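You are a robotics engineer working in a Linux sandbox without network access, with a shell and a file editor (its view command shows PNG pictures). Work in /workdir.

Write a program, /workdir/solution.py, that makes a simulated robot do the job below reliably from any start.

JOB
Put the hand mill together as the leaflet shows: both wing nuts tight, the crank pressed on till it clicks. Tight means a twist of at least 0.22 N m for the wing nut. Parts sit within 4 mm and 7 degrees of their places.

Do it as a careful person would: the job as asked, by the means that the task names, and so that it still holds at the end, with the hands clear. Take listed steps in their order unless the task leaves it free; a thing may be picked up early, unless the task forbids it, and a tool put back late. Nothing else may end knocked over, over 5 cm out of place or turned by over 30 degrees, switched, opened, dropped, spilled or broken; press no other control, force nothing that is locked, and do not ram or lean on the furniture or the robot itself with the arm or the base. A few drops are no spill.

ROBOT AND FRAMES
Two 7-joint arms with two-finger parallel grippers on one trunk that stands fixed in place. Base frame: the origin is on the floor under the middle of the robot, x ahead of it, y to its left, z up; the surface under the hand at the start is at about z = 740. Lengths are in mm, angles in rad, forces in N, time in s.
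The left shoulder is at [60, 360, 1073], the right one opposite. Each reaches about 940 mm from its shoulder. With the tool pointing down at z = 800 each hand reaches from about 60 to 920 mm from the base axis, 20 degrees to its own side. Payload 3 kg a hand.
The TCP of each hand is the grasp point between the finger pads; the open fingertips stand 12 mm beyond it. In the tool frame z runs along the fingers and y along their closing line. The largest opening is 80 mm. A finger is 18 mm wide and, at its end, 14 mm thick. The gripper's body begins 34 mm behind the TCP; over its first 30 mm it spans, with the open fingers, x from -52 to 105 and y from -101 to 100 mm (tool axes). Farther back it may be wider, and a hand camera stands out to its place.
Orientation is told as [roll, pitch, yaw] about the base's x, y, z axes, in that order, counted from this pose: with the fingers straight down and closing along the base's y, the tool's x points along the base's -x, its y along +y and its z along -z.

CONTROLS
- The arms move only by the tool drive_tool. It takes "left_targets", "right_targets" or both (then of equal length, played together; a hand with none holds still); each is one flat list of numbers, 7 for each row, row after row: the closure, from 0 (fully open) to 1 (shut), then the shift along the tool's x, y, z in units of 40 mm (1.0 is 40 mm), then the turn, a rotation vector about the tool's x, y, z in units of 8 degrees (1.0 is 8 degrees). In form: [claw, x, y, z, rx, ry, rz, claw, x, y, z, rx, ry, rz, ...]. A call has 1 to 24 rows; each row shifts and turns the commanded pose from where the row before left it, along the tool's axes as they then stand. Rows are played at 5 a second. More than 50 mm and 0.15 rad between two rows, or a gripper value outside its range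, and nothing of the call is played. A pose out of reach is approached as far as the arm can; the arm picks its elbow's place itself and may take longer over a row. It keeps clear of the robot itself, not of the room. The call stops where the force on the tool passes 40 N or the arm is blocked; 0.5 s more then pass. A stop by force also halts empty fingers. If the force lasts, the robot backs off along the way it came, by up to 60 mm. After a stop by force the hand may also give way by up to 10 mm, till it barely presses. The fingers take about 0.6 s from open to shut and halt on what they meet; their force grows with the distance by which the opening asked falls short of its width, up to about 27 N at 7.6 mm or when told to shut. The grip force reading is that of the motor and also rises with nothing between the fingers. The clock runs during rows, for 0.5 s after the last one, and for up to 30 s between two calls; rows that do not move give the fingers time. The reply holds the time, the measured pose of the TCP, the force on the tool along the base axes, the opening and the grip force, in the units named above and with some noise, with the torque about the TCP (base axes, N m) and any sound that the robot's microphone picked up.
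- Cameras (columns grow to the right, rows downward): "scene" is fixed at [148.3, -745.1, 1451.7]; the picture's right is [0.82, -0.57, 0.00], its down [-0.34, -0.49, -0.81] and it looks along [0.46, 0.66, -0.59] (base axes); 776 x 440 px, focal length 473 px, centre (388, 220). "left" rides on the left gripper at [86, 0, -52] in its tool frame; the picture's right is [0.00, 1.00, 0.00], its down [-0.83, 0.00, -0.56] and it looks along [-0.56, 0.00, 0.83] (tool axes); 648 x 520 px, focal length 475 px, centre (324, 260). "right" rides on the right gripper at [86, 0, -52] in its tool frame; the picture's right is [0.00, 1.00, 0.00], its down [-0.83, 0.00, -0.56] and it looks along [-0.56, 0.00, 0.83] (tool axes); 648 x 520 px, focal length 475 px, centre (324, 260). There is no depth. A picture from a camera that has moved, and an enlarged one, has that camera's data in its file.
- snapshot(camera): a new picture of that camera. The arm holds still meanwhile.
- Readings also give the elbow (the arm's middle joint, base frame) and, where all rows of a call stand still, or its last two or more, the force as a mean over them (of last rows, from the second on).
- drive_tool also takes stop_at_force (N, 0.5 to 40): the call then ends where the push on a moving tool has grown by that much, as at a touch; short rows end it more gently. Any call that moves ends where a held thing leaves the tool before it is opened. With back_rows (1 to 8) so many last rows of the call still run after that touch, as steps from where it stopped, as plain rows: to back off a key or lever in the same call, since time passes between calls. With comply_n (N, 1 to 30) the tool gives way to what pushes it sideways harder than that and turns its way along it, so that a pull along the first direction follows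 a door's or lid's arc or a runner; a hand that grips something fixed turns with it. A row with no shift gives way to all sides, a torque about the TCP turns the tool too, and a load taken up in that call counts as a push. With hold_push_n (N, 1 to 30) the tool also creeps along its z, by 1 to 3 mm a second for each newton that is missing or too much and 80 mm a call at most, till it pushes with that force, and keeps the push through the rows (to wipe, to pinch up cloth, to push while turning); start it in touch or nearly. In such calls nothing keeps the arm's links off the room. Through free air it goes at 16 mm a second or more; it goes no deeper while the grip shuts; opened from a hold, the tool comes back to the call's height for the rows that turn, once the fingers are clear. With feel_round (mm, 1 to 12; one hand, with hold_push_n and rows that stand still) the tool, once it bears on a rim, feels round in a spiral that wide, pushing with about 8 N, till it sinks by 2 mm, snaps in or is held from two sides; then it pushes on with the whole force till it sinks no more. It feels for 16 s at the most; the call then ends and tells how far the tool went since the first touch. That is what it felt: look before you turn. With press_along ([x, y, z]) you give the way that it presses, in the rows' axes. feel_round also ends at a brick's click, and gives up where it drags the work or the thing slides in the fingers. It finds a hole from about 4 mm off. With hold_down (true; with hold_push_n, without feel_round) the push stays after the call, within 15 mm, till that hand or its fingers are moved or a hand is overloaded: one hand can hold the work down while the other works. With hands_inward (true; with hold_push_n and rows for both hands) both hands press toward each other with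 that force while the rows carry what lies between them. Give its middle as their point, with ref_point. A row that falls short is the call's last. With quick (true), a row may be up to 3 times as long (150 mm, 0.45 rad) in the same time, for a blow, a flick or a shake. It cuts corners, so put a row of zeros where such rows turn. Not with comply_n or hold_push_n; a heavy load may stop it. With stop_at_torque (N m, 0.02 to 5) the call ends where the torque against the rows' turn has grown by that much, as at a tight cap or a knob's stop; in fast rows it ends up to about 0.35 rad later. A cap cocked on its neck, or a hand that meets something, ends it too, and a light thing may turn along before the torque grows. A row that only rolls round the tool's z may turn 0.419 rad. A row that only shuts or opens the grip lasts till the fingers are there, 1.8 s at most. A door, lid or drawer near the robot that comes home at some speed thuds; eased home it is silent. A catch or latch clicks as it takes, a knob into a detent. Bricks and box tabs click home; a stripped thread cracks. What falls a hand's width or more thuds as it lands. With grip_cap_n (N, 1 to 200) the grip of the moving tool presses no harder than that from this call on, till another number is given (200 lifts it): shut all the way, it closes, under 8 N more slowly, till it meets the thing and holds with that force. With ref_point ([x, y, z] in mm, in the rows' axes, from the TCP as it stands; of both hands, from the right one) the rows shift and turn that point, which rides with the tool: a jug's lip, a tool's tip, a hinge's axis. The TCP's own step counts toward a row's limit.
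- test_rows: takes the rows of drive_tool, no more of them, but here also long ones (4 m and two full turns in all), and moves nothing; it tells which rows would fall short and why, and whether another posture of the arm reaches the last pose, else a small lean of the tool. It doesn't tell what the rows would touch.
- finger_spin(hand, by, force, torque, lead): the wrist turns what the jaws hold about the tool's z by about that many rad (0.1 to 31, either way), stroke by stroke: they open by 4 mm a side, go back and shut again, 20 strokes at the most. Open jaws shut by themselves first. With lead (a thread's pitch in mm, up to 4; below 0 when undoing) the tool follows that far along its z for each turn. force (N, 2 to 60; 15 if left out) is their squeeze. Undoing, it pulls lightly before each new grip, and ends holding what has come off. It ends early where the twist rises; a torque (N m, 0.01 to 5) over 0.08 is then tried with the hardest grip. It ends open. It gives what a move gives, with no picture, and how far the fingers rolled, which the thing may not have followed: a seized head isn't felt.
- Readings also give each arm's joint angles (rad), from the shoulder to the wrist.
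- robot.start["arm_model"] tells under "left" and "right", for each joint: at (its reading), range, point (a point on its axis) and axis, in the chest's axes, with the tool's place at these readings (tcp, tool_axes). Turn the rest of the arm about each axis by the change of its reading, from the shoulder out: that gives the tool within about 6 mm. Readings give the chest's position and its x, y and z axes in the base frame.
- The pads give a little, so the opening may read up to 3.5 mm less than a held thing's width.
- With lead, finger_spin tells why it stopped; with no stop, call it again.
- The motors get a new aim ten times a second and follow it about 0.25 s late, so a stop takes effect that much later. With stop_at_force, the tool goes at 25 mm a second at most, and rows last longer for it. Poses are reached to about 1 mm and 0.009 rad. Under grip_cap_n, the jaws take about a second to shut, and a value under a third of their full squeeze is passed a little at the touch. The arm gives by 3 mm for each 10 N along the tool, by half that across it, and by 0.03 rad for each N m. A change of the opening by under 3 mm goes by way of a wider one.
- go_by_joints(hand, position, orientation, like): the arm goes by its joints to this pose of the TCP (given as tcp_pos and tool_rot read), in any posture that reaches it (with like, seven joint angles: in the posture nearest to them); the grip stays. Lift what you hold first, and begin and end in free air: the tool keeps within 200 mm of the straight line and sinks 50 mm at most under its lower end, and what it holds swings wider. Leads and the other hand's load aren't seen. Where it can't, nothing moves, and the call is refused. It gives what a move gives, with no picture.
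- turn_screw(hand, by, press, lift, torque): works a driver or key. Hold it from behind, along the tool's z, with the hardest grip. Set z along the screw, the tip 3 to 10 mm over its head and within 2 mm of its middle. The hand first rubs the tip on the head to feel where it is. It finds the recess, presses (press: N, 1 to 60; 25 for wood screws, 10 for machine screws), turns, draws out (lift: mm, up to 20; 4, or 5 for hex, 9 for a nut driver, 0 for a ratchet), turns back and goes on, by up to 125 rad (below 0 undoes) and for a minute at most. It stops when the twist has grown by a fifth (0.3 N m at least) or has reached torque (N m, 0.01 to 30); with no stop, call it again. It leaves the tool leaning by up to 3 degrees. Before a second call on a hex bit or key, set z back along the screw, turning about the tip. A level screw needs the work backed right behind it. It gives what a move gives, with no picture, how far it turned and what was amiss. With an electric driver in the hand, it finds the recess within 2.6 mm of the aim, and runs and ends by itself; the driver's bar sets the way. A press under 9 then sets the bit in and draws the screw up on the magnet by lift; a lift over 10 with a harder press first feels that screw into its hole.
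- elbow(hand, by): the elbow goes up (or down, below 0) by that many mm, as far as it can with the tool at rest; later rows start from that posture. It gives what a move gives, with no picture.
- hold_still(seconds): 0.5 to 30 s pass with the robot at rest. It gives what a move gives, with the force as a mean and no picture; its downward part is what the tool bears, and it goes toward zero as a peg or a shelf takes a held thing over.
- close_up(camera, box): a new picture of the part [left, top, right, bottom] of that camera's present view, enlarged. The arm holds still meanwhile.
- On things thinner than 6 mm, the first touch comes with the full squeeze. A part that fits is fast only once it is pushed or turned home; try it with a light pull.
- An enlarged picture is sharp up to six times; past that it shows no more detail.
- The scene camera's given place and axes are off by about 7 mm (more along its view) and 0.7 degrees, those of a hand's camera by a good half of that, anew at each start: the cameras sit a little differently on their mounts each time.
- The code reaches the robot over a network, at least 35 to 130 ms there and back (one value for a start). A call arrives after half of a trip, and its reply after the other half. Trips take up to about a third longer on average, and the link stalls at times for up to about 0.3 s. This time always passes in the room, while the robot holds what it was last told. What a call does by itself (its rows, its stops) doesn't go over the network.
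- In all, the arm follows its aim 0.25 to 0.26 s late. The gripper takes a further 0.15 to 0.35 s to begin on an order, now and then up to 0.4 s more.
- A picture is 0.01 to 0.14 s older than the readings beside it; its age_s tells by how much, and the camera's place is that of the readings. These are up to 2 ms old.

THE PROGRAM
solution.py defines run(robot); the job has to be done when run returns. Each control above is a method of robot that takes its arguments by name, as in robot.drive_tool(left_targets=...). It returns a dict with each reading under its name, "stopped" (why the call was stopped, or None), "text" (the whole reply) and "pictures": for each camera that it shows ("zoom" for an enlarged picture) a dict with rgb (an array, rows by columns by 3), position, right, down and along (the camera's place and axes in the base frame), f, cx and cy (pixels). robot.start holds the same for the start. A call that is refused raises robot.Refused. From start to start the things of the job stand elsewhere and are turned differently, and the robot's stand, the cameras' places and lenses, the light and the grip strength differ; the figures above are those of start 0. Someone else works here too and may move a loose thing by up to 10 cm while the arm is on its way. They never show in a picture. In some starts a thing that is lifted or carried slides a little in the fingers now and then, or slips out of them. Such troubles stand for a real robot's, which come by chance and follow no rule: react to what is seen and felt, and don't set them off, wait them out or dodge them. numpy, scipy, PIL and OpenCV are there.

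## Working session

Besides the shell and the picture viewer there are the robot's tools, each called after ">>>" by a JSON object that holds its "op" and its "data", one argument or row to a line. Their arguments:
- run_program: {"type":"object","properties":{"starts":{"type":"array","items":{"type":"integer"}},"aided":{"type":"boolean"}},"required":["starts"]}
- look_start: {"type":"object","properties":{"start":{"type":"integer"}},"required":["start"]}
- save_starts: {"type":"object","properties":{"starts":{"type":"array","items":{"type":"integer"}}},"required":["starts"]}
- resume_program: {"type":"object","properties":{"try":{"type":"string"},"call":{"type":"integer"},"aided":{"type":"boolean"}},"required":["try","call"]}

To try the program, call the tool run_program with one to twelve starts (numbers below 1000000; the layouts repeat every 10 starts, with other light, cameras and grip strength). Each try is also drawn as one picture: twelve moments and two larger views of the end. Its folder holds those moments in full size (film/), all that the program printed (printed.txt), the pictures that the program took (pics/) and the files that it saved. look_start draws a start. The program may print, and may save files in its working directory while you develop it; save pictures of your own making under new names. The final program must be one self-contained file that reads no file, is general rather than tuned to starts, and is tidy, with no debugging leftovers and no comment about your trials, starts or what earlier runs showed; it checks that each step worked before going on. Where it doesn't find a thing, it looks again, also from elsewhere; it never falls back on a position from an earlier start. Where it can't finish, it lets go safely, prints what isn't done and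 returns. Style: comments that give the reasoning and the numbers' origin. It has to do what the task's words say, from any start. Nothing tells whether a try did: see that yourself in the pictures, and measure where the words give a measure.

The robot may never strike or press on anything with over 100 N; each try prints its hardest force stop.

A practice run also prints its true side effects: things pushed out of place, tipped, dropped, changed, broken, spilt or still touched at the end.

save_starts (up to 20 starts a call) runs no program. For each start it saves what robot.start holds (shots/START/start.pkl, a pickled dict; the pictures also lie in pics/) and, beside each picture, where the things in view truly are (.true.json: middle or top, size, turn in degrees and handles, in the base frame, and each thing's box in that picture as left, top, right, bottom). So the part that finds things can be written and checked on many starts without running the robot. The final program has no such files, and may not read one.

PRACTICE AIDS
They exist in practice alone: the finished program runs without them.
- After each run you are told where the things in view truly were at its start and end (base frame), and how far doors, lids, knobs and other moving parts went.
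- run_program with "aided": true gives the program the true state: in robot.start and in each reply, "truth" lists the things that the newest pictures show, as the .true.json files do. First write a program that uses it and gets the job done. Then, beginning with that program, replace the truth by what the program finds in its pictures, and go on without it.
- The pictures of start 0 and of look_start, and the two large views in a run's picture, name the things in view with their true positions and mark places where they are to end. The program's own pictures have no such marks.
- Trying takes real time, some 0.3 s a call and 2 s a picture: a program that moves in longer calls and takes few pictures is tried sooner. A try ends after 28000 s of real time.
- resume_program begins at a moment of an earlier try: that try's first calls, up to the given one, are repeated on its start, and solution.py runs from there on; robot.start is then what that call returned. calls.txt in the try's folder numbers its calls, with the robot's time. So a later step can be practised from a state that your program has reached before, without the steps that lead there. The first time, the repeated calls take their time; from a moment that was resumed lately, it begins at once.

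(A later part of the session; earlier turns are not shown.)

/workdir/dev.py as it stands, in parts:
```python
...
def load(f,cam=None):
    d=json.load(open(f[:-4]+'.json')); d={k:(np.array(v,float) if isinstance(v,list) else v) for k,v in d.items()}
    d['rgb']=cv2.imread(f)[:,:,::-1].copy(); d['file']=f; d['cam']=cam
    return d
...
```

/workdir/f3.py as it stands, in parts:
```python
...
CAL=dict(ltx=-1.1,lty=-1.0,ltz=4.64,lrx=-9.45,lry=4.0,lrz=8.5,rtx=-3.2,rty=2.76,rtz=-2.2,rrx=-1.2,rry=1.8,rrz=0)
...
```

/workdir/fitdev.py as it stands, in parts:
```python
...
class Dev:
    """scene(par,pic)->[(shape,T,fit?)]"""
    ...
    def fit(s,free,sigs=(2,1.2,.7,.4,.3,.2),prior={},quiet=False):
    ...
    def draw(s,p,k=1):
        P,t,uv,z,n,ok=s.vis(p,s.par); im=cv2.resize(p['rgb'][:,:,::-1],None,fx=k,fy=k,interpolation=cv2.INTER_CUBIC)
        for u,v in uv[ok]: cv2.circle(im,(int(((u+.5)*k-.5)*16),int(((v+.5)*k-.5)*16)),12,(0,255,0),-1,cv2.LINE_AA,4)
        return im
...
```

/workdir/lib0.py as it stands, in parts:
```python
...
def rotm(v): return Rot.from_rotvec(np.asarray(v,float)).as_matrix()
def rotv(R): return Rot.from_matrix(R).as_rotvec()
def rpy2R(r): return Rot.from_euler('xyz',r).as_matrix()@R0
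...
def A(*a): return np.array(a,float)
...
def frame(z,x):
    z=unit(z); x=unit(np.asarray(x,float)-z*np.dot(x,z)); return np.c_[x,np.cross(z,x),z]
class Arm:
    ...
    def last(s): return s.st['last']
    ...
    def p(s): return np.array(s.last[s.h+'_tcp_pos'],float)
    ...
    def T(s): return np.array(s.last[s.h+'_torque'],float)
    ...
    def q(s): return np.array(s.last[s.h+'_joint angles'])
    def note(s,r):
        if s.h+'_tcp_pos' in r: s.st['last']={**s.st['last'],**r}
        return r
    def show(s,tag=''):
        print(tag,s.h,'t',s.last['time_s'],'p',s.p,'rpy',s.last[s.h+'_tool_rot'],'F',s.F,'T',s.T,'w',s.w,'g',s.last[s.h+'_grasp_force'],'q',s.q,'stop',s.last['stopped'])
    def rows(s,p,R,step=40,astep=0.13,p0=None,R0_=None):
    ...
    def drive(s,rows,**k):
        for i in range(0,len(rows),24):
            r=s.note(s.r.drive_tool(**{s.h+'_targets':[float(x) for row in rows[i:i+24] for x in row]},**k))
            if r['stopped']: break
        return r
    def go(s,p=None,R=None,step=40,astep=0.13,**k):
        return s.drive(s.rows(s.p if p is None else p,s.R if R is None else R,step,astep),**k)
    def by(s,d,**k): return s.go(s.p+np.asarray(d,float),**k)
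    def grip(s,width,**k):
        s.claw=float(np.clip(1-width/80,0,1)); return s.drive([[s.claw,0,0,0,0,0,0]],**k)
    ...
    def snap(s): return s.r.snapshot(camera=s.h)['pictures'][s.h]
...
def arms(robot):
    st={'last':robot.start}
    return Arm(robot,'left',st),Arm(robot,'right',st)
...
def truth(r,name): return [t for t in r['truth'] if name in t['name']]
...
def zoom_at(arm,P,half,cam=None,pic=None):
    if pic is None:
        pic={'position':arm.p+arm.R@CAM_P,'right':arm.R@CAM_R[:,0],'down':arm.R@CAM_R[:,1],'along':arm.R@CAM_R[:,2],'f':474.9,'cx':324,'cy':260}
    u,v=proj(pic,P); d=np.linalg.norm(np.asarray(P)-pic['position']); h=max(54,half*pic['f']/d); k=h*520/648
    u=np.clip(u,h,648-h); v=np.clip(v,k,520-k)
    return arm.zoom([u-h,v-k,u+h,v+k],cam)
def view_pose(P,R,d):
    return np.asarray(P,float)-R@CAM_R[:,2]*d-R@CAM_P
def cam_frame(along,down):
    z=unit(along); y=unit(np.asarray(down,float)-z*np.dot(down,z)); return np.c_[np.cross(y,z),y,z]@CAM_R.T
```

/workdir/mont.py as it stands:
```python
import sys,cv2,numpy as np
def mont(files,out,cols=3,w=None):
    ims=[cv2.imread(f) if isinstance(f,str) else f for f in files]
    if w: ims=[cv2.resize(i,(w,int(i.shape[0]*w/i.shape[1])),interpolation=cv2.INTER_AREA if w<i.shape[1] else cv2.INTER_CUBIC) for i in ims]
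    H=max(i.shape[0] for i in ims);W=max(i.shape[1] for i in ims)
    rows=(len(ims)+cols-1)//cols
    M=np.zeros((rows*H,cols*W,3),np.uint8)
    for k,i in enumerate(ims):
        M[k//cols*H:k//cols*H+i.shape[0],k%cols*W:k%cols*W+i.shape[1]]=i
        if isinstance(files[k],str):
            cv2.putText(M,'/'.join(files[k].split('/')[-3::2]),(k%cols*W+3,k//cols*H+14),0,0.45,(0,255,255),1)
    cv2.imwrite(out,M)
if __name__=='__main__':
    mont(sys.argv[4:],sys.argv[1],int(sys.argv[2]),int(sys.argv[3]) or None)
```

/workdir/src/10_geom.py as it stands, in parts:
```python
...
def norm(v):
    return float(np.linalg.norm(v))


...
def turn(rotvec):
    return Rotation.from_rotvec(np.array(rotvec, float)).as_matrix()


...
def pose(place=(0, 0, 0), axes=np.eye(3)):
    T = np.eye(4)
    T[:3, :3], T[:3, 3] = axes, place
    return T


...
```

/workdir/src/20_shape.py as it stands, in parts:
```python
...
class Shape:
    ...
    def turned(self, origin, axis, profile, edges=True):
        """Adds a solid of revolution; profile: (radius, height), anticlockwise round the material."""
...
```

```bash
cd /workdir; head -58 $(ls -d runs/* | tail -1)/printed.txt
```

```text
go 2.4 [-2.7 -0.   0.2] [ 1.54 -3.    6.29] [ 0.2 -0.2 -0.7] [-0.05 -0.08 -0.03]
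still 3.3 [-2.2  0.5  0.5] [ 0. -3.  3.] [ 0.2 -0.6  0.9] [-0.05  0.01  0.01]
hold 4.9 [-2.2  0.5  0.5] [ 0. -3.  3.] [0.4 0.5 0.4] [ 0.03 -0.02  0.01]
corr 5.8 [-0.3 -0.8 -0.2] [ 5.38  3.97 -5.5 ] [-0.1  0.6  0. ] [-0.06 -0.05  0.  ]
corr 6.5 [ 1.1 -0.7  0. ] [-8.43  1.96  1.92] [-0.2  0.1  0.8] [-0.01  0.03 -0.04]
corr 7.3 [0.9 0.6 0.1] [ 0.01 -4.    4.  ] [ 0.2 -0.7  0.6] [0.   0.02 0.  ]
corr 8.1 [ 0.  -0.6 -0.1] [ 3.82 -0.02 -5.78] [-0.1  0.2 -0.4] [0.03 0.02 0.  ]
[0.3 0.  0. ] 8.8 [0.7 0.4 0. ] [ 3.82 -0.01 -3.78] [-0.2 -0.3  0.1] [-0.04 -0.01 -0.02]
[0.3 0.  0. ] 9.6 [0.6 0.4 0. ] [ 3.82 -0.01 -3.78] [-0.5  0.3  0.3] [-0.01  0.01 -0.02]
[0.3 0.  0. ] 10.4 [ 1.6 -0.4  0.1] [ 3.82 -0.01 -3.78] [ 0.4  0.6 -0.4] [ 0.01 -0.04 -0.02]
[-0.3  0.   0. ] 11.1 [ 1.6 -0.5  0.1] [ 3.82 -0.01 -3.78] [-0.1  0.2  0.9] [ 0.01 -0.02 -0.01]
[-0.3  0.   0. ] 11.9 [ 0.6 -0.   0.2] [ 3.82 -0.01 -3.78] [ 0.5 -0.4  0.3] [0.02 0.   0.01]
[-0.3  0.   0. ] 12.7 [0.6 0.1 0. ] [ 3.82 -0.01 -3.78] [0.3 0.2 0.1] [ 0.02 -0.02  0.02]
[0.  0.  0.3] 13.4 [0.6 0.1 0. ] [ 3.82 -0.01 -3.78] [-0.1 -0.3 -0.6] [-0.01 -0.01 -0.01]
[0.  0.  0.3] 14.2 [0.6 0.1 0. ] [ 3.82 -0.01 -3.78] [1.3 0.1 0. ] [ 0.02  0.   -0.01]
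[0.  0.  0.3] 14.9 [1.1 0.3 1.1] [ 3.82 -0.01 -3.78] [ 0.5  0.4 -0.7] [ 0.01 -0.04 -0.02]
[ 0.   0.  -0.3] 15.7 [1.  0.3 1. ] [ 3.82 -0.01 -3.78] [0.4 0.7 0. ] [ 0.01  0.06 -0.01]
[ 0.   0.  -0.3] 16.5 [0.7 0.1 0.2] [ 3.82 -0.01 -3.78] [ 0.1 -0.2  0. ] [-0.01 -0.03 -0.01]
[ 0.   0.  -0.3] 17.2 [0.7 0.2 0.2] [ 3.82 -0.01 -3.78] [ 0.7 -0.1 -0.1] [-0.01  0.01 -0.01]
[0. 1. 0.] 18.0 [0.6 1.6 0.1] [ 3.82 -0.01 -3.78] [-0.5  0.5 -0.4] [ 0.    0.   -0.05]
[0. 1. 0.] 18.7 [-0.3  2.2  0. ] [ 3.82 -0.01 -3.78] [0.2 0.8 0.9] [-0.01 -0.05 -0.03]
[0. 1. 0.] 19.5 [0.1 3.  0.2] [ 3.82 -0.01 -3.78] [-0.1  0.6  0.1] [-0.01  0.03 -0.01]
[ 0. -1.  0.] 20.3 [-0.5  2.   0.1] [ 3.82 -0.01 -3.78] [-0.1  0.2 -0.5] [-0.02  0.    0.02]
[ 0. -1.  0.] 21.0 [-0.6  0.1  0.2] [ 3.82 -0.01 -3.78] [-0.2  0.4 -0.5] [0.   0.   0.04]
[ 0. -1.  0.] 21.8 [ 0.2 -0.8  0.1] [ 3.82 -0.01 -3.78] [ 0.2 -0.1  0.2] [-0.02 -0.05 -0.03]
slow 24.4 [ 0.  30.4  0.2] [ 3.82 -0.01 -3.78] [ 0.6 -0.4 -0.2] [ 0.01 -0.01 -0.01]
slow 26.9 [ 1.4  0.5 -0.6] [ 3.82 -0.01 -3.78] [-0.2 -0.1  0.2] [0.03 0.   0.  ]
go 31.5 [0.2 0.  1.3] [ 0.11  1.79 -3.8 ] [ 0.  -0.4 -0.6] [0.01 0.01 0.01]
still 32.5 [0.4 0.1 0.9] [ 1.62  0.77 -2.8 ] [0.2 0.6 0.6] [0.02 0.02 0.  ]
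hold 34.0 [0.4 0.1 0.9] [ 1.6   0.81 -3.8 ] [ 0.6  0.2 -0.4] [-0.02  0.02 -0.01]
corr 34.8 [-0.4 -0.8 -0.2] [1.39 1.13 5.2 ] [-0.6  0.  -0.5] [-0.01  0.    0.01]
corr 35.5 [ 0.3  0.1 -0.1] [-3.31 -5.93 -3.8 ] [ 0.4 -0.4  0.5] [-0.02  0.    0.  ]
corr 36.3 [-0.6  0.6 -0.2] [-6.07  6.36  5.39] [0.4 0.5 0. ] [ 0.01 -0.03  0.05]
corr 37.0 [-0.6 -0.3  0. ] [ 6.27 -2.63  0.2 ] [-0.4  0.1  0.8] [ 0.03 -0.03  0.03]
[0.3 0.  0. ] 37.8 [-0.1 -0.4  0.1] [ 6.3  -2.55  0.2 ] [ 0.2  0.8 -0.2] [ 0.01 -0.04 -0.03]
[0.3 0.  0. ] 38.6 [-0.3 -0.5  1.2] [ 6.25 -2.66  0.2 ] [ 0.4 -0.4  0.3] [ 0.01 -0.02  0.01]
[0.3 0.  0. ] 39.3 [-0.3 -0.4  1.1] [ 6.29 -2.57  0.2 ] [-0.1 -1.  -0.6] [0.   0.02 0.03]
[-0.3  0.   0. ] 40.1 [-0.3 -0.4  1.1] [ 6.3  -2.55  0.2 ] [ 0.2 -0.1 -0.3] [-0.01 -0.02  0.01]
[-0.3  0.   0. ] 40.9 [-1.1  0.1  0.1] [ 6.32 -2.49 -0.8 ] [0.3 0.  0.1] [0.03 0.   0.02]
[-0.3  0.   0. ] 41.6 [-1.1  0.   0.1] [ 6.29 -2.58 -1.8 ] [ 0.  -1.  -0.4] [ 0.02 -0.02  0.  ]
[0.  0.  0.3] 42.4 [-1.1  0.   0.1] [ 6.3  -2.55  0.2 ] [ 0.  -0.3  0.8] [-0.02  0.01  0.02]
[0.  0.  0.3] 43.2 [-0.8  0.9  1.1] [ 6.26 -2.65  0.2 ] [ 0.2  0.9 -0.7] [-0.01  0.05  0.  ]
[0.  0.  0.3] 43.9 [-0.7  0.9  1. ] [ 6.3  -2.56  0.2 ] [-0.5  0.6  0.1] [-0.02 -0.04  0.06]
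[ 0.   0.  -0.3] 44.7 [-0.7  0.9  1. ] [ 6.3  -2.56 -0.8 ] [-0.4  0.7  0.7] [-0.02  0.02  0.01]
[ 0.   0.  -0.3] 45.5 [ 0.1  0.2 -0.1] [ 6.25 -2.66 -1.8 ] [-0.2 -0.4 -0.2] [0.01 0.01 0.01]
[ 0.   0.  -0.3] 46.2 [-1.3 -0.1  0. ] [ 5.34 -2.26  0.2 ] [0.2 0.  0. ] [-0.02 -0.02  0.02]
[0. 1. 0.] 47.0 [-0.5  0.6  0. ] [ 6.29 -2.57  0.2 ] [-0.3  0.  -0.3] [-0.01  0.   -0.04]
[0. 1. 0.] 47.7 [-0.4  0.8 -0.1] [ 6.3  -2.55  0.2 ] [ 0.1  0.5 -0.1] [-0.03 -0.01 -0.01]
[0. 1. 0.] 48.5 [-0.9  2.7  0.1] [ 6.29 -2.56 -1.8 ] [-0.2  0.1  0. ] [0.02 0.01 0.01]
[ 0. -1.  0.] 49.2 [-0.2  2.2  0.1] [ 7.21 -2.97  0.2 ] [-0.5 -0.1 -0.1] [0.02 0.   0.04]
[ 0. -1.  0.] 50.0 [-1.3  1.2 -0.1] [ 6.31 -2.53  0.2 ] [ 0.9 -0.4  0.2] [0.02 0.02 0.  ]
[ 0. -1.  0.] 50.8 [-0.9 -0.5  0.1] [ 5.4  -2.11 -0.8 ] [ 0.2 -0.5 -0.1] [-0.02  0.01  0.  ]
slow 53.3 [-0.5 29.6 -0.5] [ 6.33 -2.46 -1.8 ] [ 0.7 -0.4 -0.7] [-0.01 -0.01  0.04]
slow 55.9 [-2.1 -0.1  0. ] [ 7.26 -2.85  0.2 ] [-1.2  0.2 -0.7] [-0.01  0.01 -0.03]
time_s: 55.9
left_tcp_pos: [597.9, 49.9, 900.0]
left_tool_rot: [-0.374, 1.563, 1.197]
left_force: [-1.2, 0.2, -0.7]
```

```bash
cd /workdir; cat > e1.py <<'E'
def run(robot):
    np.set_printoptions(precision=2,suppress=True,linewidth=170)
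    L,Rr=arms(robot)
    c=[L.p,L.R]
    def mv(t,P,R,still=0,step=40,**k):
        L.drive(L.rows(P,R,step=step,p0=c[0],R0_=c[1])+[[0]*7]*still,**k); c[:]=P,R
        print(t,L.last['time_s'],L.p-P,(rotv(L.R@R.T)*1000).round(0))
    P,R=A(650,0,950),rpy2R([0,-0.7,0])
    mv('go',P,R);mv('go',P,R)
    for i in range(8): mv('y5',c[0]+A(0,5,0),R)
    for i in range(10): mv('y.2',c[0]+A(0,.2,0),R)
    for i in range(10): mv('x.2',c[0]+A(.2,0,0),R)
    for i in range(6): mv('yback',c[0]+A(0,(-1)**i*2,0),R)
    for i in range(4): mv('slow',c[0]+A(0,-10,0),R,step=1)
    for i in range(4): mv('saf',c[0]+A(0,-10,0),R,step=1,stop_at_force=5)
    for i in range(6): mv('rot',c[0],rotm([0,0,.002])@c[1])
    for i in range(6): mv('rot',c[0],rotm([0,0,.05*(-1)**i])@c[1])
    for i in range(4): mv('big',c[0]+A(0,100*(-1)**i,0),c[1])
    for i in range(4): mv('bigstill',c[0]+A(0,100*(-1)**i,0),c[1],still=2)
    for i in range(4): mv('z',c[0]+A(0,0,10*(-1)**i),c[1],still=2)
E
cat lib0.py e1.py > solution.py
```

```text
(no output)
```

>>> {"op": "run_program", "data": {
  "starts": [0],
  "aided": true
}}

```text
start 0: the program ran to its end; ended at 75 s after 68 calls; force stops 0; side effects: none; picture: runs/007_start0/film.png
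truly, at the start (base frame, mm): mill auger middle [566.0, 243.0, 758.0], turned -13.0 degrees; eared grinding plate middle [910.0, 178.0, 787.0], turned 0.0 degrees; hubbed grinding plate middle [910.0, 253.0, 786.0], turned 121.0 degrees; mill bridge middle [684.0, 26.0, 750.0], turned 73.0 degrees; mill hopper middle [820.0, -364.0, 782.0], turned 80.0 degrees; wing nut middle [842.0, 361.0, 751.0], turned -107.0 degrees; wing nut middle [671.0, 304.0, 751.0], turned -131.0 degrees; mill crank middle [660.0, -440.0, 752.0], turned 153.0 degrees
truly, at the end (base frame, mm): mill auger middle [566.0, 243.0, 758.0], turned -13.0 degrees; eared grinding plate middle [910.0, 178.0, 787.0], turned 0.0 degrees; hubbed grinding plate middle [910.0, 253.0, 786.0], turned 121.0 degrees; mill bridge middle [684.0, 26.0, 750.0], turned 73.0 degrees; mill hopper middle [820.0, -364.0, 782.0], turned 80.0 degrees; wing nut middle [842.0, 361.0, 751.0], turned -107.0 degrees; wing nut middle [671.0, 304.0, 751.0], turned -131.0 degrees; mill crank middle [660.0, -440.0, 752.0], turned 153.0 degrees; leaflet middle [1027.0, -74.0, 873.0], turned -95.0 degrees
-0.4 -1.   1.2] [ 0. -3.  4.]
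y5 6.9 [-0.3 -0.7  0.6] [ 0. -3.  4.]
y5 7.7 [0.3 0.  0.2] [ 0. -3.  2.]
y5 8.5 [-0.1 -1.2  0.3] [ 0. -3.  2.]
y5 9.2 [-0.1 -0.9  0.3] [ 0. -3.  4.]
y.2 10.0 [-0.2 -1.3  0.2] [ 0. -3.  4.]
y.2 10.8 [-0.2 -1.5  0.3] [ 0. -3.  4.]
y.2 11.6 [ 0.2 -0.7  0. ] [ 0. -3.  4.]
y.2 12.3 [ 1.  -0.3  0.2] [ 0. -3.  4.]
y.2 13.1 [ 0.9 -0.6  0.1] [ 0. -3.  4.]
y.2 13.8 [0.3 0.1 0.1] [ 0. -3.  4.]
y.2 14.6 [ 0.3 -0.1  0.1] [ 0. -3.  4.]
y.2 15.4 [ 0.3 -0.3  0.1] [ 0. -3.  4.]
y.2 16.1 [ 0.3 -0.5  0.1] [ 0. -3.  4.]
y.2 16.9 [-0.4 -0.6  0.9] [ 0. -3.  2.]
x.2 17.6 [-0.6 -0.4  0.9] [ 0. -3.  4.]
x.2 18.4 [-0.8 -0.4  0.9] [ 0. -3.  4.]
x.2 19.2 [-1.  -1.9  1. ] [ 2. -3.  3.]
x.2 19.9 [-1.2 -1.7  0.9] [ 0. -3.  4.]
x.2 20.7 [-0.5 -0.6 -0.1] [ 0. -3.  4.]
x.2 21.5 [-0.1 -0.1  0.7] [ 0. -3.  4.]
x.2 22.2 [ 0.6 -0.5 -0.2] [ 0. -3.  4.]
x.2 23.0 [ 0.3 -0.4 -0.1] [ 0. -3.  4.]
x.2 23.8 [ 0.1 -0.4 -0.1] [ 0. -3.  4.]
x.2 24.5 [ 0.7 -1.2  0. ] [ 0. -3.  4.]
yback 25.3 [ 0.4 -1.   1. ] [ 0. -3.  4.]
yback 26.1 [ 0.5 -0.5  0.6] [ 0. -3.  4.]
yback 26.8 [ 0.2 -0.8  0.7] [ 0. -3.  4.]
yback 27.6 [-0.5  0.3  1. ] [ 0. -3.  4.]
yback 28.4 [-0.1 -0.5  1.3] [ 0. -3.  4.]
yback 29.2 [-0.3 -0.4  0.9] [ 0. -3.  4.]
slow 31.7 [-0.2 -0.3 -0.2] [ 0. -3.  2.]
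slow 34.3 [-0.4  0.7  0.4] [ 0. -3.  4.]
slow 36.8 [ 1.2 -1.3  1.3] [ 0. -3.  4.]
slow 39.4 [0.9 0.6 0.5] [ 0. -3.  4.]
saf 42.0 [0.2 0.1 0.4] [ 0. -3.  4.]
saf 44.5 [ 0.7 -0.3 -0.2] [ 0. -3.  4.]
saf 47.1 [ 0.7 -0.3  1.2] [ 0. -3.  4.]
saf 49.6 [0.7 1.1 0.4] [ 0. -3.  4.]
rot 50.5 [ 0.8 -0.6  0.2] [ 0. -3.  2.]
rot 51.3 [ 0.4 -0.   1. ] [ 0. -3.  0.]
rot 52.1 [0.6 0.1 0.5] [ 0. -3. -2.]
rot 52.8 [ 0.6 -0.   0.5] [ 0. -3. -4.]
rot 53.6 [-0.4 -0.4  0.1] [ 0. -3.  2.]
rot 54.3 [-0.5 -0.4  0.1] [ 0. -3.  0.]
rot 55.1 [-0.2 -0.2  0. ] [ 0. -3. -3.]
rot 55.9 [-0.3 -0.3  1.7] [ 0. -3.  2.]
rot 56.6 [0.1 0.1 1.4] [-1. -3. -2.]
rot 57.4 [-0.7 -0.8  1.5] [-1. -3.  3.]
rot 58.1 [-0.2  0.2  1.2] [-1. -3. -2.]
rot 58.9 [-0.5 -0.1  1.4] [-1. -3. -4.]
big 60.1 [0.3 0.1 2.2] [-3. -5. -7.]
big 61.2 [ 1.5 -0.5  3.4] [2. 2. 1.]
big 62.4 [ 0.8 -1.1  1.5] [-2. -2. -4.]
big 63.6 [ 2.1  0.9 -1.2] [2. 2. 1.]
bigstill 65.1 [-0.3  0.4 -0.4] [-0. -0.  0.]
bigstill 66.8 [-0.6  0.3 -1.3] [-0. -0. -1.]
bigstill 68.3 [-2.1  1.6  0.6] [-0. -0.  0.]
bigstill 69.9 [-1.3  0.8  2.1] [-0. -0.  0.]
z 71.1 [-1.   0.1  2.2] [-0. -0.  0.]
z 72.2 [-1.  -0.5  2.4] [-0. -0.  0.]
z 73.4 [-0.1 -0.2  1.6] [-0. -0.  0.]
z 74.6 [ 0.8 -1.   1.4] [-0. -0.  0.]
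```

```bash
cd /workdir; head -12 $(ls -d runs/* | tail -1)/printed.txt
```

```text
go 2.4 [-2.7 -0.   0.2] [ 2. -3.  6.]
go 3.1 [-2.2  0.5  0.5] [ 0. -3.  3.]
y5 3.9 [-2.2 -0.7  0.7] [ 0. -3.  3.]
y5 4.7 [-1.4 -0.7 -0.2] [ 0. -3.  2.]
y5 5.4 [-0.7 -0.2 -0.2] [ 0. -3.  4.]
y5 6.2 [-0.4 -1.   1.2] [ 0. -3.  4.]
y5 6.9 [-0.3 -0.7  0.6] [ 0. -3.  4.]
y5 7.7 [0.3 0.  0.2] [ 0. -3.  2.]
y5 8.5 [-0.1 -1.2  0.3] [ 0. -3.  2.]
y5 9.2 [-0.1 -0.9  0.3] [ 0. -3.  4.]
y.2 10.0 [-0.2 -1.3  0.2] [ 0. -3.  4.]
y.2 10.8 [-0.2 -1.5  0.3] [ 0. -3.  4.]
```

```bash
cd /workdir; cat >> lib0.py <<'E'
X,Y,Z=np.eye(3)
np.set_printoptions(precision=2,suppress=True,linewidth=170)
def settle(arm,P,R,tol=0.5,n=5):
    for i in range(n):
        e=P-arm.p; w=rotv(arm.R.T@R)
        if np.linalg.norm(e)<tol and np.linalg.norm(w)<0.007: break
        arm.go(arm.p+0.8*e,arm.R@rotm(w*0.7) if np.linalg.norm(w)>0.005 else arm.R)
def brief(arm,tag):
    snd=[l for l in arm.last['text'].split('\n') if not l.startswith(('left','right','chest','time_s'))]
    print(tag,arm.last['time_s'],arm.p,'F',arm.F,'T',arm.T,'w',arm.w,arm.last[arm.h+'_grasp_force'],arm.last['stopped'],snd)
def tr(robot,name,cam='scene'):
    r=robot.snapshot(camera=cam); print('   TRUTH',[(t['centre'],t['yaw'],t['tilt']) for t in truth(r,name)])
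E
cat > e1.py <<'E'
M=A(650,-130,880)
def observe(Rr,P=M+A(0,60,0),el=0.6,d=330):
    R=cam_frame([0,np.cos(el),-np.sin(el)],[0,0,1]); Rr.go(view_pose(P,R,d),R); Rr.show()
def auger(robot,L,Rr):
    a=-A(np.cos(np.radians(81.6)),np.sin(np.radians(81.6)),0); c=A(565.1,243.6,758)
    th=np.radians(20)
    G=lambda a: frame(a*np.sin(th)-Z*np.cos(th),-a)
    g=c+a*(83-115); R=G(a)
    L.go(g+Z*100,R); L.grip(60); L.go(g+Z*2,R,step=20); settle(L,g,R); brief(L,'at'); L.show()
    L.grip(0); brief(L,'grip'); L.by(Z*40,step=10); L.note(robot.hold_still(seconds=1)); brief(L,'lift'); L.snap(); tr(robot,'auger','left')
    R=G(-Y); L.go(M+Y*(115+60),R,step=25); settle(L,M+Y*(115+60),R); L.show(); zoom_at(L,M+Y*100,90); zoom_at(Rr,M+Y*100,90);tr(robot,'auger','left')
    for y in (115,80,60,45,35,25,20):
        L.go(M+Y*y,R,step=4,stop_at_force=8); brief(L,f'in{y}')
        if L.last['stopped']: break
    tr(robot,'auger');L.snap()
    L.grip(50); L.by(Y*70+Z*10,step=15); brief(L,'out'); tr(robot,'auger','left')
    L.grip(0); L.go(M+Y*100,R); L.go(M+Y*40,R,step=4,stop_at_force=10); brief(L,'push');tr(robot,'auger','left')
    L.by(Y*40); L.snap()
def run(robot):
    L,Rr=arms(robot)
    observe(Rr)
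    auger(robot,L,Rr)
E
cat lib0.py e1.py > solution.py
```

```text
(no output)
```

>>> {"op": "run_program", "data": {
  "starts": [0],
  "aided": true
}}

```text
start 0: the program ran to its end; ended at 42 s after 37 calls; force stops 0; side effects: none; picture: runs/008_start0/film.png
truly, at the start (base frame, mm): mill auger middle [566.0, 243.0, 758.0], turned -13.0 degrees; eared grinding plate middle [910.0, 178.0, 787.0], turned 0.0 degrees; hubbed grinding plate middle [910.0, 253.0, 786.0], turned 121.0 degrees; mill bridge middle [684.0, 26.0, 750.0], turned 73.0 degrees; mill hopper middle [820.0, -364.0, 782.0], turned 80.0 degrees; wing nut middle [842.0, 361.0, 751.0], turned -107.0 degrees; wing nut middle [671.0, 304.0, 751.0], turned -131.0 degrees; mill crank middle [660.0, -440.0, 752.0], turned 153.0 degrees
truly, at the end (base frame, mm): mill auger middle [628.0, -60.0, 758.0], turned -165.0 degrees; eared grinding plate middle [910.0, 178.0, 787.0], turned 0.0 degrees; hubbed grinding plate middle [910.0, 253.0, 786.0], turned 121.0 degrees; mill bridge middle [684.0, 30.0, 750.0], turned 73.0 degrees; mill hopper middle [820.0, -364.0, 782.0], turned 80.0 degrees; wing nut middle [842.0, 361.0, 751.0], turned -107.0 degrees; wing nut middle [671.0, 304.0, 751.0], turned -131.0 degrees; mill crank middle [660.0, -440.0, 752.0], turned 153.0 degrees; leaflet middle [1027.0, -74.0, 873.0], turned -95.0 degrees
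 right t 3.2 p [ 650. -243. 1050.] rpy [0.003, -0.379, 1.571] F [-0.7  0.1  0.6] T [-0.08 -0.04 -0.03] w 80.4 g 0.0 q [ 0.15  0.17 -0.06  1.94  0.45  1.05 -1.7 ] stop None
at 13.1 [569.7 275.6 758.6] F [-0.1  0.7  0.6] T [-0.04  0.01 -0.02] w 60.1 0.1 None []
 left t 13.1 p [569.7 275.6 758.6] rpy [0.0, -0.352, -1.714] F [-0.1  0.7  0.6] T [-0.04  0.01 -0.02] w 60.1 g 0.1 q [-0.04  0.55  0.16  2.24  0.64  0.46 -2.21] stop None
grip 14.8 [569.1 274.9 758.2] F [-0.6 -0.7 -0.1] T [0.02 0.01 0.  ] w 36.1 26.4 None []
lift 17.7 [569.5 275.8 798.4] F [-0.2 -0.7 -3.3] T [ 0.08 -0.02  0.01] w 36.1 27.8 None []
   TRUTH [([565.0, 244.0, 798.0], -153.0, 90)]
 left t 24.4 p [650.6  45.4 878.6] rpy [-0.002, -0.352, -1.573] F [ 0.  -0.4 -2.5] T [0.06 0.03 0.02] w 36.1 g 26.8 q [ 0.34  0.56  0.12  1.85  0.44  0.64 -1.48] stop None
   TRUTH [([651.0, 13.0, 879.0], -156.0, 90)]
in115 28.3 [649.7 -15.2 882.6] F [ 0.2 -0.6 -4.3] T [0.05 0.   0.01] w 36.1 27.2 None []
in80 30.7 [651.1 -50.5 879.1] F [-0.3 -0.2 -2.3] T [ 0.09 -0.02  0.03] w 36.1 26.7 None []
in60 32.6 [650.7 -66.7 879.8] F [ 0.1 -0.9 -1.8] T [ 0.01  0.   -0.02] w 36.1 27.4 stopped in row 5 (left hand): the force on the tool changed by as much as was asked; the commanded pose now lies on the row's line, as far along as the tool got ["stopped in row 5 (left hand): the force on the tool changed by as much as was asked; the commanded pose now lies on the row's line, as far along as the tool got"]
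   TRUTH [([651.0, -99.0, 879.0], -142.0, 90)]
out 35.2 [648.1   4.4 889.6] F [-0.3 -0.7  0.6] T [ 0.02 -0.02  0.  ] w 50.1 0.0 None []
   TRUTH [([628.0, -60.0, 758.0], -165.0, 90)]
push 41.3 [650.4 -87.4 878.9] F [0.9 0.5 0.4] T [ 0.01  0.01 -0.01] w 0.0 20.5 None []
   TRUTH [([628.0, -60.0, 758.0], -165.0, 90)]
```

```bash
cd /workdir; ls runs/008_start0/pics/*.png | xargs -n1 basename | tr '\n' ' '; python3 mont.py v/a.png 3 0 $(ls runs/008_start0/pics/*zoom.png) $(ls runs/008_start0/pics/*left.png | sed -n 5p)
```

```text
000_left.png 000_right.png 000_scene.png 016_left.png 017_left.png 025_zoom.png 026_zoom.png 027_left.png 032_scene.png 033_left.png 036_left.png 041_left.png 043_left.png 
```

View /workdir/v/a.png

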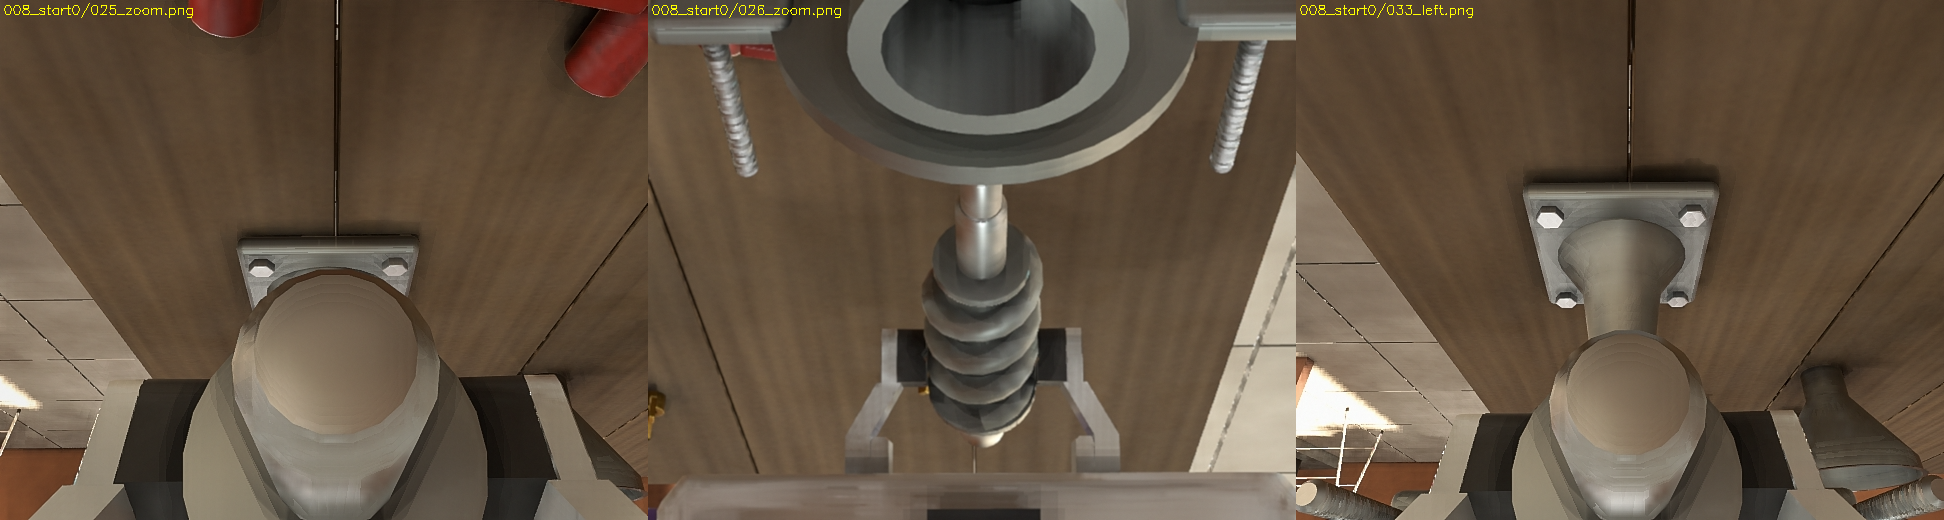

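```bash
cd /workdir; cat >> lib0.py <<'E'
M=A(650,-130,880)
def observe(Rr,P=M+A(0,60,0),el=0.6,d=330):
    R=cam_frame([0,np.cos(el),-np.sin(el)],[0,0,1]); Rr.go(view_pose(P,R,d),R); Rr.show()
def peck(arm,P,R,d,depth,back=3,f=6,r=0.8,n=14,e1=X,e2=Z):
    """P: tcp at first contact; goes on by depth."""
    offs=[(0,0)]+[(r*np.sin(k*np.pi/3),r*np.cos(k*np.pi/3)) for k in range(6)]+[(2*r*np.sin(k*np.pi/4),2*r*np.cos(k*np.pi/4)) for k in range(8)]
    for o in offs[:n]:
        Q=P+e1*o[0]+e2*o[1]
        arm.go(Q-d*back,R,step=5); settle(arm,Q-d*back,R)
        arm.go(arm.p+d*(back+depth),step=2,stop_at_force=f)
        print('peck',A(*o),'at',arm.p-P,'F',arm.F,'T',arm.T,bool(arm.last['stopped']))
        if (arm.p-P)@d>depth-2: return Q
    raise RuntimeError('no')
E
sed -i 's/if not l.startswith((.left.,/if not l.startswith(("stopped","left",/; s/arm.last\[.stopped.\],snd/str(arm.last["stopped"])[:90],snd/' lib0.py
cat > e1.py <<'E'
def auger(robot,L,Rr):
    a=-A(np.cos(np.radians(81.6)),np.sin(np.radians(81.6)),0); c=A(565.1,243.6,758)
    th=np.radians(20)
    G=lambda a: frame(a*np.sin(th)-Z*np.cos(th),-a)
    g=c+a*(83-118); R=G(a)
    L.go(g+Z*100,R); L.grip(60); L.go(g+Z*2,R,step=20); settle(L,g,R)
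    L.grip(0); L.by(Z*40,step=10)
    R=G(-Y); L.go(M+Y*(118+30),R,step=25); L.go(M+Y*75,R,step=10)
    Q=peck(L,M+Y*66,R,-Y,8)
    for y in (45,35,25,20,16):
        L.by(Y*(M[1]+y-L.p[1]),step=3,stop_at_force=12); brief(L,f'in{y}')
        if L.last['stopped']: break
    tr(robot,'auger')
    if y>30: raise RuntimeError
    L.grip(50); L.by(Y*70+Z*10,step=15); brief(L,'out'); tr(robot,'auger','left')
    L.grip(0); L.go(M+Y*75,R); L.go(M+Y*40,R,step=3,stop_at_force=15); brief(L,'push');tr(robot,'auger','left')
    L.by(Y*40); L.snap()
def eared(robot,L,Rr):
    R=rpy2R([0,-0.7,0]); off=A(-10,0,33); c=A(910,178,787.3)
    L.go(L.p+Z*60); L.go(c+off+Z*80,R); L.grip(35); L.go(c+off+Z*2,R,step=20); settle(L,c+off,R); L.show()
    L.grip(0); brief(L,'grip'); L.by(Z*60,step=10);L.note(robot.hold_still(seconds=1)); brief(L,'lift')
    P=M+off+Y*(60+3.5)
    L.go(P+Y*30,R,step=25); settle(L,P+Y*10,R); L.show(); tr(robot,'eared'); zoom_at(Rr,M+Y*65,85); L.snap()
    peck(L,P,R,-Y,8)
    L.by(Y*(M[1]+15-L.p[1]),step=3,stop_at_force=12); brief(L,'in'); tr(robot,'eared')
def run(robot):
    L,Rr=arms(robot)
    observe(Rr,d=360)
    auger(robot,L,Rr)
    eared(robot,L,Rr)
E
cat lib0.py e1.py > solution.py
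```

```text
(no output)
```

>>> {"op": "run_program", "data": {
  "starts": [0],
  "aided": true
}}

```text
start 0: the program ran to its end; ended at 72 s after 60 calls; force stops 0; side effects: mill ring is still touched; picture: runs/009_start0/film.png
truly, at the start (base frame, mm): mill auger middle [566.0, 243.0, 758.0], turned -13.0 degrees; eared grinding plate middle [910.0, 178.0, 787.0], turned 0.0 degrees; hubbed grinding plate middle [910.0, 253.0, 786.0], turned 121.0 degrees; mill bridge middle [684.0, 26.0, 750.0], turned 73.0 degrees; mill hopper middle [820.0, -364.0, 782.0], turned 80.0 degrees; wing nut middle [842.0, 361.0, 751.0], turned -107.0 degrees; wing nut middle [671.0, 304.0, 751.0], turned -131.0 degrees; mill crank middle [660.0, -440.0, 752.0], turned 153.0 degrees
truly, at the end (base frame, mm): mill auger middle [650.0, -179.0, 879.0], turned 5.0 degrees; eared grinding plate middle [650.0, -107.0, 881.0], turned 137.0 degrees; hubbed grinding plate middle [910.0, 253.0, 786.0], turned 121.0 degrees; mill bridge middle [684.0, 26.0, 750.0], turned 73.0 degrees; mill hopper middle [820.0, -364.0, 782.0], turned 80.0 degrees; wing nut middle [842.0, 361.0, 751.0], turned -107.0 degrees; wing nut middle [671.0, 304.0, 751.0], turned -131.0 degrees; mill crank middle [660.0, -440.0, 752.0], turned 153.0 degrees; leaflet middle [1027.0, -74.0, 873.0], turned -95.0 degrees
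 right t 3.2 p [ 649.7 -268.1 1066.7] rpy [0.001, -0.374, 1.573] F [-0.8  0.2  0.6] T [-0.08 -0.04 -0.03] w 80.4 g 0.0 q [ 0.15  0.14 -0.1   1.92  0.44  1.1  -1.73] stop None
peck [0. 0.] at [-0.5 -8.1  0.4] F [ 0.2 -1.2 -3. ] T [0.09 0.   0.02] False
in45 28.8 [650.6 -85.6 880.6] F [-1.1 -0.8 -3.6] T [ 0.09 -0.01 -0.03] w 36.1 26.6 None []
in35 30.1 [650.  -94.5 880.8] F [ 1.2 -0.6 -2.8] T [ 0.09 -0.01  0.02] w 36.1 26.6 None []
in25 31.5 [ 649.1 -104.7  880.2] F [-0.2  0.5 -2.8] T [ 0.1   0.01 -0.01] w 36.1 27.0 None []
in20 32.5 [ 649.2 -111.5  880.7] F [ 0.5  0.1 -2.6] T [0.09 0.02 0.  ] w 36.1 26.8 None []
in16 33.4 [ 649.2 -114.3  880.4] F [-0.2 -0.2 -3.1] T [0.11 0.02 0.01] w 36.1 26.9 None []
   TRUTH [([649.0, -150.0, 880.0], -163.0, 90)]
out 36.0 [651.5 -43.2 891.8] F [-1.5 -0.1 -0.1] T [0.02 0.02 0.02] w 49.8 0.1 None []
   TRUTH [([650.0, -150.0, 879.0], 0.0, 90)]
push 41.5 [651.2 -84.6 878.7] F [-2.3 11.3 -0.5] T [ 0.06  0.03 -0.05] w 0.1 20.7 None []
   TRUTH [([650.0, -179.0, 879.0], -1.0, 90)]
 left t 53.1 p [900.5 177.7 820. ] rpy [0.003, -0.7, -0.003] F [-0.9  0.  -1. ] T [ 0.01  0.02 -0.01] w 34.9 g 0.0 q [ 0.55  1.25 -0.48  1.11  0.58  0.21  0.  ] stop None
grip 54.3 [899.6 178.4 820.1] F [-1.3 -1.6 -0.8] T [ 0.01  0.02 -0.03] w 6.9 26.8 None []
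lift 57.6 [899.9 178.1 880.4] F [-0.3 -0.4 -2.1] T [ 0.02  0.05 -0.02] w 6.9 26.8 None []
 left t 64.8 p [639.6 -56.  913.2] rpy [0.004, -0.696, -0.002] F [-0.9  0.1 -2. ] T [ 0.03  0.05 -0.02] w 6.9 g 26.6 q [ 1.57  0.91 -0.95  1.9   0.63  0.2   0.42] stop None
   TRUTH [([650.0, -56.0, 881.0], -37.0, 90)]
peck [0. 0.] at [-0.4 -8.1  0.2] F [ 0.   0.5 -2.6] T [-0.04  0.01 -0.01] False
in 71.9 [ 639.5 -106.9  913.2] F [ 0.4  1.5 -2.6] T [0.01 0.03 0.  ] w 6.9 27.1 stopped in row 14 (left hand): the force on the tool changed by as much as was asked; the  []
   TRUTH [([650.0, -107.0, 881.0], 136.0, 90)]
```

```bash
cd /workdir; cat > f4.py <<'E'
from f3 import *
# bridge
pics=[pic(4,32,'left'),load('runs/005_start0/pics/000_right.png','right'),load('runs/005_start0/pics/000_left.png','left')]
par=dict(CAL,x=684,y=26,z=749.5,yaw=-17,sx=60,r=9.5,L=39,hole=3.4,t=7,hz=7,kr=8,kh=4,y0=-21.5,e=0)
def scene(q,p):
    s=Shape()
    for g in (-1,1): s.rod((g*q['sx'],0,0),Y,q['r'],0,q['L'],bore=q['hole'])
    s.box(vec(-55,q['L']-q['t'],-q['hz']),vec(55,q['L']-.01+q['e'],q['hz']))
    s.rod((0,0,0),Y,q['kr'],q['L']-1,q['L']+q['kh'])
    return [(s,pose(vec(q['x'],q['y'],q['z']),turn(Z*np.radians(q['yaw'])))@pose(Y*q['y0']),True)]
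D=Dev(pics,scene,par)
D.fit(['x','y','yaw'],sigs=(4,3,2,1),quiet=True)
D.fit(['x','y','yaw','sx','r','L','hole','t','hz','kr','kh'],sigs=(1.5,1,.7,.5,.3),quiet=True)
ims=[D.draw(pics[0])]
# plates
pics=[pic(4,n,'left') for n in (34,36,37,40)]+[load('runs/005_start0/pics/000_left.png','left')]
par=dict(CAL,x=910,y=178,z=787.4,R=43.5,t=7,ri=19,sx=60,er=11,hole=3.5,hx=910,hy=242.5,hz=786.4,hR=42.5,ht=7,hr=14,hl=28,hb=7.7)
def scene(q,p):
    s=Shape().rod((0,0,0),Y,q['R'],-q['t']/2,q['t']/2,bore=q['ri'])
    for g in (-1,1): s.rod((g*q['sx'],0,0),Y,q['er'],-q['t']/2,q['t']/2,bore=q['hole'])
    s.box(vec(-55,-3.4,-6),vec(-40,3.4,6),edges=False).box(vec(55,-3.4,-6),vec(40,3.4,6),edges=False)
    h=Shape().turned((0,0,0),Y,[(q['hb'],0),(q['hR'],0),(q['hR'],q['ht']),(q['hr'],q['ht']),(q['hr'],q['hl']),(q['hb'],q['hl']),(q['hb'],0)])
    return [(s,pose(vec(q['x'],q['y'],q['z'])),True),(h,pose(vec(q['hx'],q['hy']-3.5,q['hz'])),True),(Shape().box(vec(860,160,740),vec(960,262,762),edges=False),np.eye(4),False)]
D=Dev(pics,scene,par)
D.fit(['x','y','hx','hy'],sigs=(3,2,1),quiet=True)
D.fit(['x','y','hx','hy','R','t','ri','sx','er','hole','hR','ht','hr','hl','hb'],sigs=(1.5,1,.7,.5,.3),quiet=True)
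ims+=[D.draw(pics[0]),D.draw(pic(9,57,'right') if 0 else pics[2])]
mont(ims,'v/a.png',3)
E
python3 f4.py; ls runs/009_start0/pics/*zoom*png; tail -3 runs/009_start0/calls.txt
```

```text
x=683.39(0.16) y=25.28(0.12) yaw=-12.71(0.15)
x=683.69(0.06) y=26.43(0.11) yaw=-12.77(0.05) sx=60.03(0.06) r=9.99(0.06) L=37.74(0.12) hole=3.38(0.20) t=6.99(0.09) hz=8.65(0.09) kr=8.88(0.16) kh=3.26(0.16)
x=910.12(0.15) y=178.30(0.11) hx=909.73(0.16) hy=242.09(0.11)
x=910.09(0.03) y=178.36(0.03) hx=909.87(0.03) hy=242.42(0.05) R=44.84(0.04) t=6.89(0.06) ri=19.83(0.05) sx=59.98(0.06) er=10.63(0.05) hole=3.52(0.09) hR=43.86(0.04) ht=6.89(0.06) hr=15.78(0.04) hl=27.82(0.06) hb=8.44(0.10)
runs/009_start0/pics/064_zoom.png
58 68.4 s drive_tool
59 71.9 s drive_tool
60 72.0 s snapshot
```

View /workdir/v/a.png

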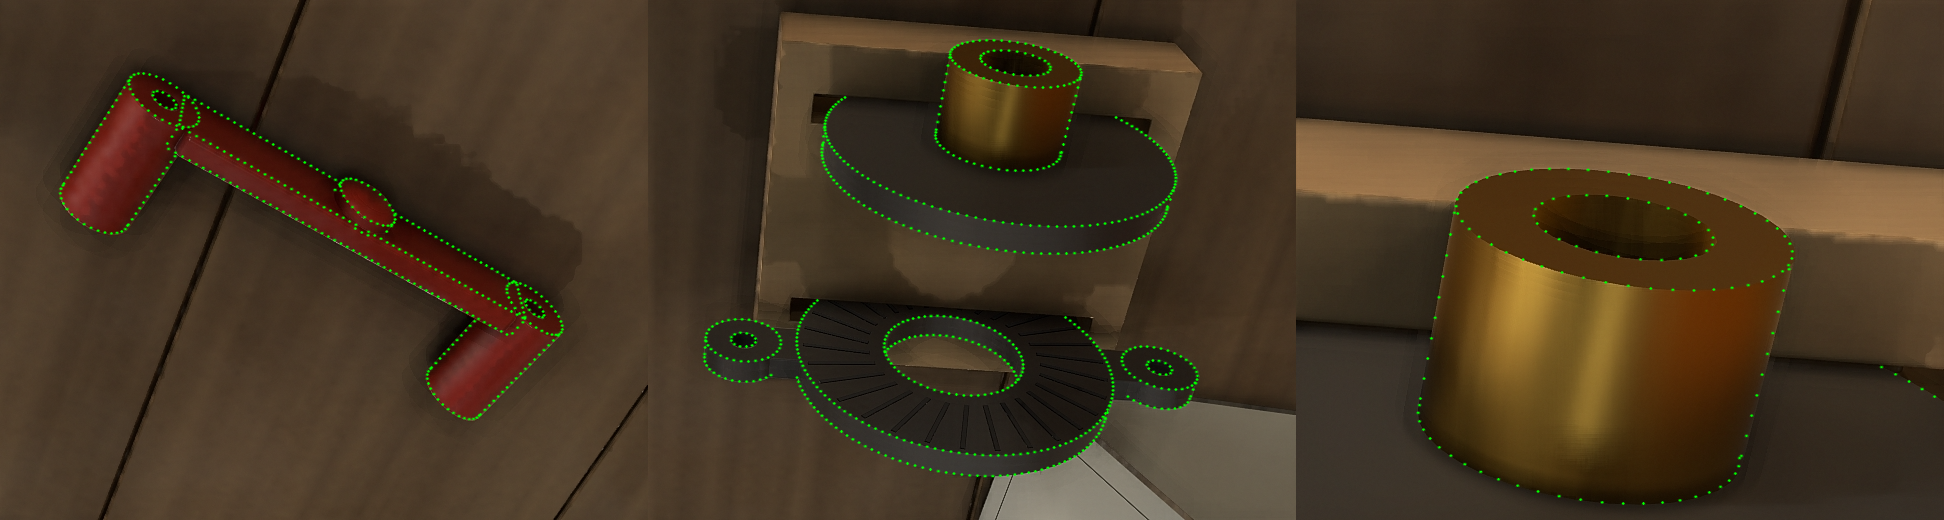

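```bash
cd /workdir; cat > e1.py <<'E'
def tilted(a,deg):
    th=np.radians(deg); return frame(a*np.sin(th)-Z*np.cos(th),-a)
def push(robot,L,w,y,dz,name):
    R=tilted(-Y,30); L.go(M+Y*110+Z*40,R); L.grip(w); L.go(M+Y*(y+45)+Z*dz,R,step=20); settle(L,M+Y*(y+45)+Z*dz,R)
    L.by(-Y*50,step=3,stop_at_force=10); brief(L,'push'); print('  rel',L.p-M); L.by(Y*60,step=20); tr(robot,name,'left')
def hubbed(robot,L,Rr):
    R=rpy2R([0,-0.7,0]); off=A(-np.sin(.35),0,np.cos(.35))*42; c=A(910,242.4,786.4)
    L.go(L.p+Z*60); L.go(c+off+Z*80,R); L.grip(25); L.go(c+off+Z*2,R,step=20); settle(L,c+off,R); L.show()
    L.grip(0); brief(L,'grip'); L.by(Z*60,step=10);L.note(robot.hold_still(seconds=1)); brief(L,'lift')
    P=M+off+Y*(34+3.5)
    L.go(P+Y*60,R,step=25); settle(L,P+Y*10,R); L.show(); tr(robot,'hubbed'); zoom_at(Rr,M+Y*45,85); L.snap()
    peck(L,P,R,-Y,6)
    L.by(Y*(M[1]+15-L.p[1]),step=2,stop_at_force=8); brief(L,'in'); tr(robot,'hubbed')
    L.by(Y*2.5); L.grip(12); brief(L,'open'); L.by(-R[:,2]*30,step=8); brief(L,'out'); tr(robot,'hubbed'); L.by(Y*80+Z*20)
def bridge(robot,L,Rr):
    B=rotm(Z*np.radians(-12.77)); c=A(683.7,26.4,749.7)+B@A(-60,-21.5+17,5); a=-B[:,1]
    R=tilted(a,10); L.go(L.p+Z*30); L.go(A(c[0],c[1]+20,900),R); L.grip(40); L.go(c+Z*2,R,step=20); settle(L,c,R); L.show()
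    L.grip(0); brief(L,'grip'); L.by(Z*60,step=10);L.note(robot.hold_still(seconds=1)); brief(L,'lift');tr(robot,'bridge','left')
    R=tilted(-Y,10); P=M+A(-60,60+17,5)
    L.go(P+Y*40,R,step=25); settle(L,P+Y*10,R); L.show(); tr(robot,'bridge'); zoom_at(Rr,M+Y*75,95); L.snap()
    peck(L,P,R,-Y,8)
    L.by(Y*(M[1]+30-L.p[1]),step=3,stop_at_force=12); brief(L,'in'); tr(robot,'bridge')
    L.grip(27); L.by(Z*50,step=10); brief(L,'out');L.by(Y*60)
def run(robot):
    L,Rr=arms(robot); R=L.R
    L.by(Y*4); L.grip(14); brief(L,'open'); L.by(-R[:,2]*40,step=10); brief(L,'out'); L.by(Y*80+Z*20); tr(robot,'eared')
    push(robot,L,44,7+14,6,'eared')
    hubbed(robot,L,Rr)
    push(robot,L,0,35+14,6,'hubbed')
    bridge(robot,L,Rr)
    push(robot,L,0,48+14,6,'bridge')
E
cat lib0.py e1.py > solution.py
```

```text
(no output)
```

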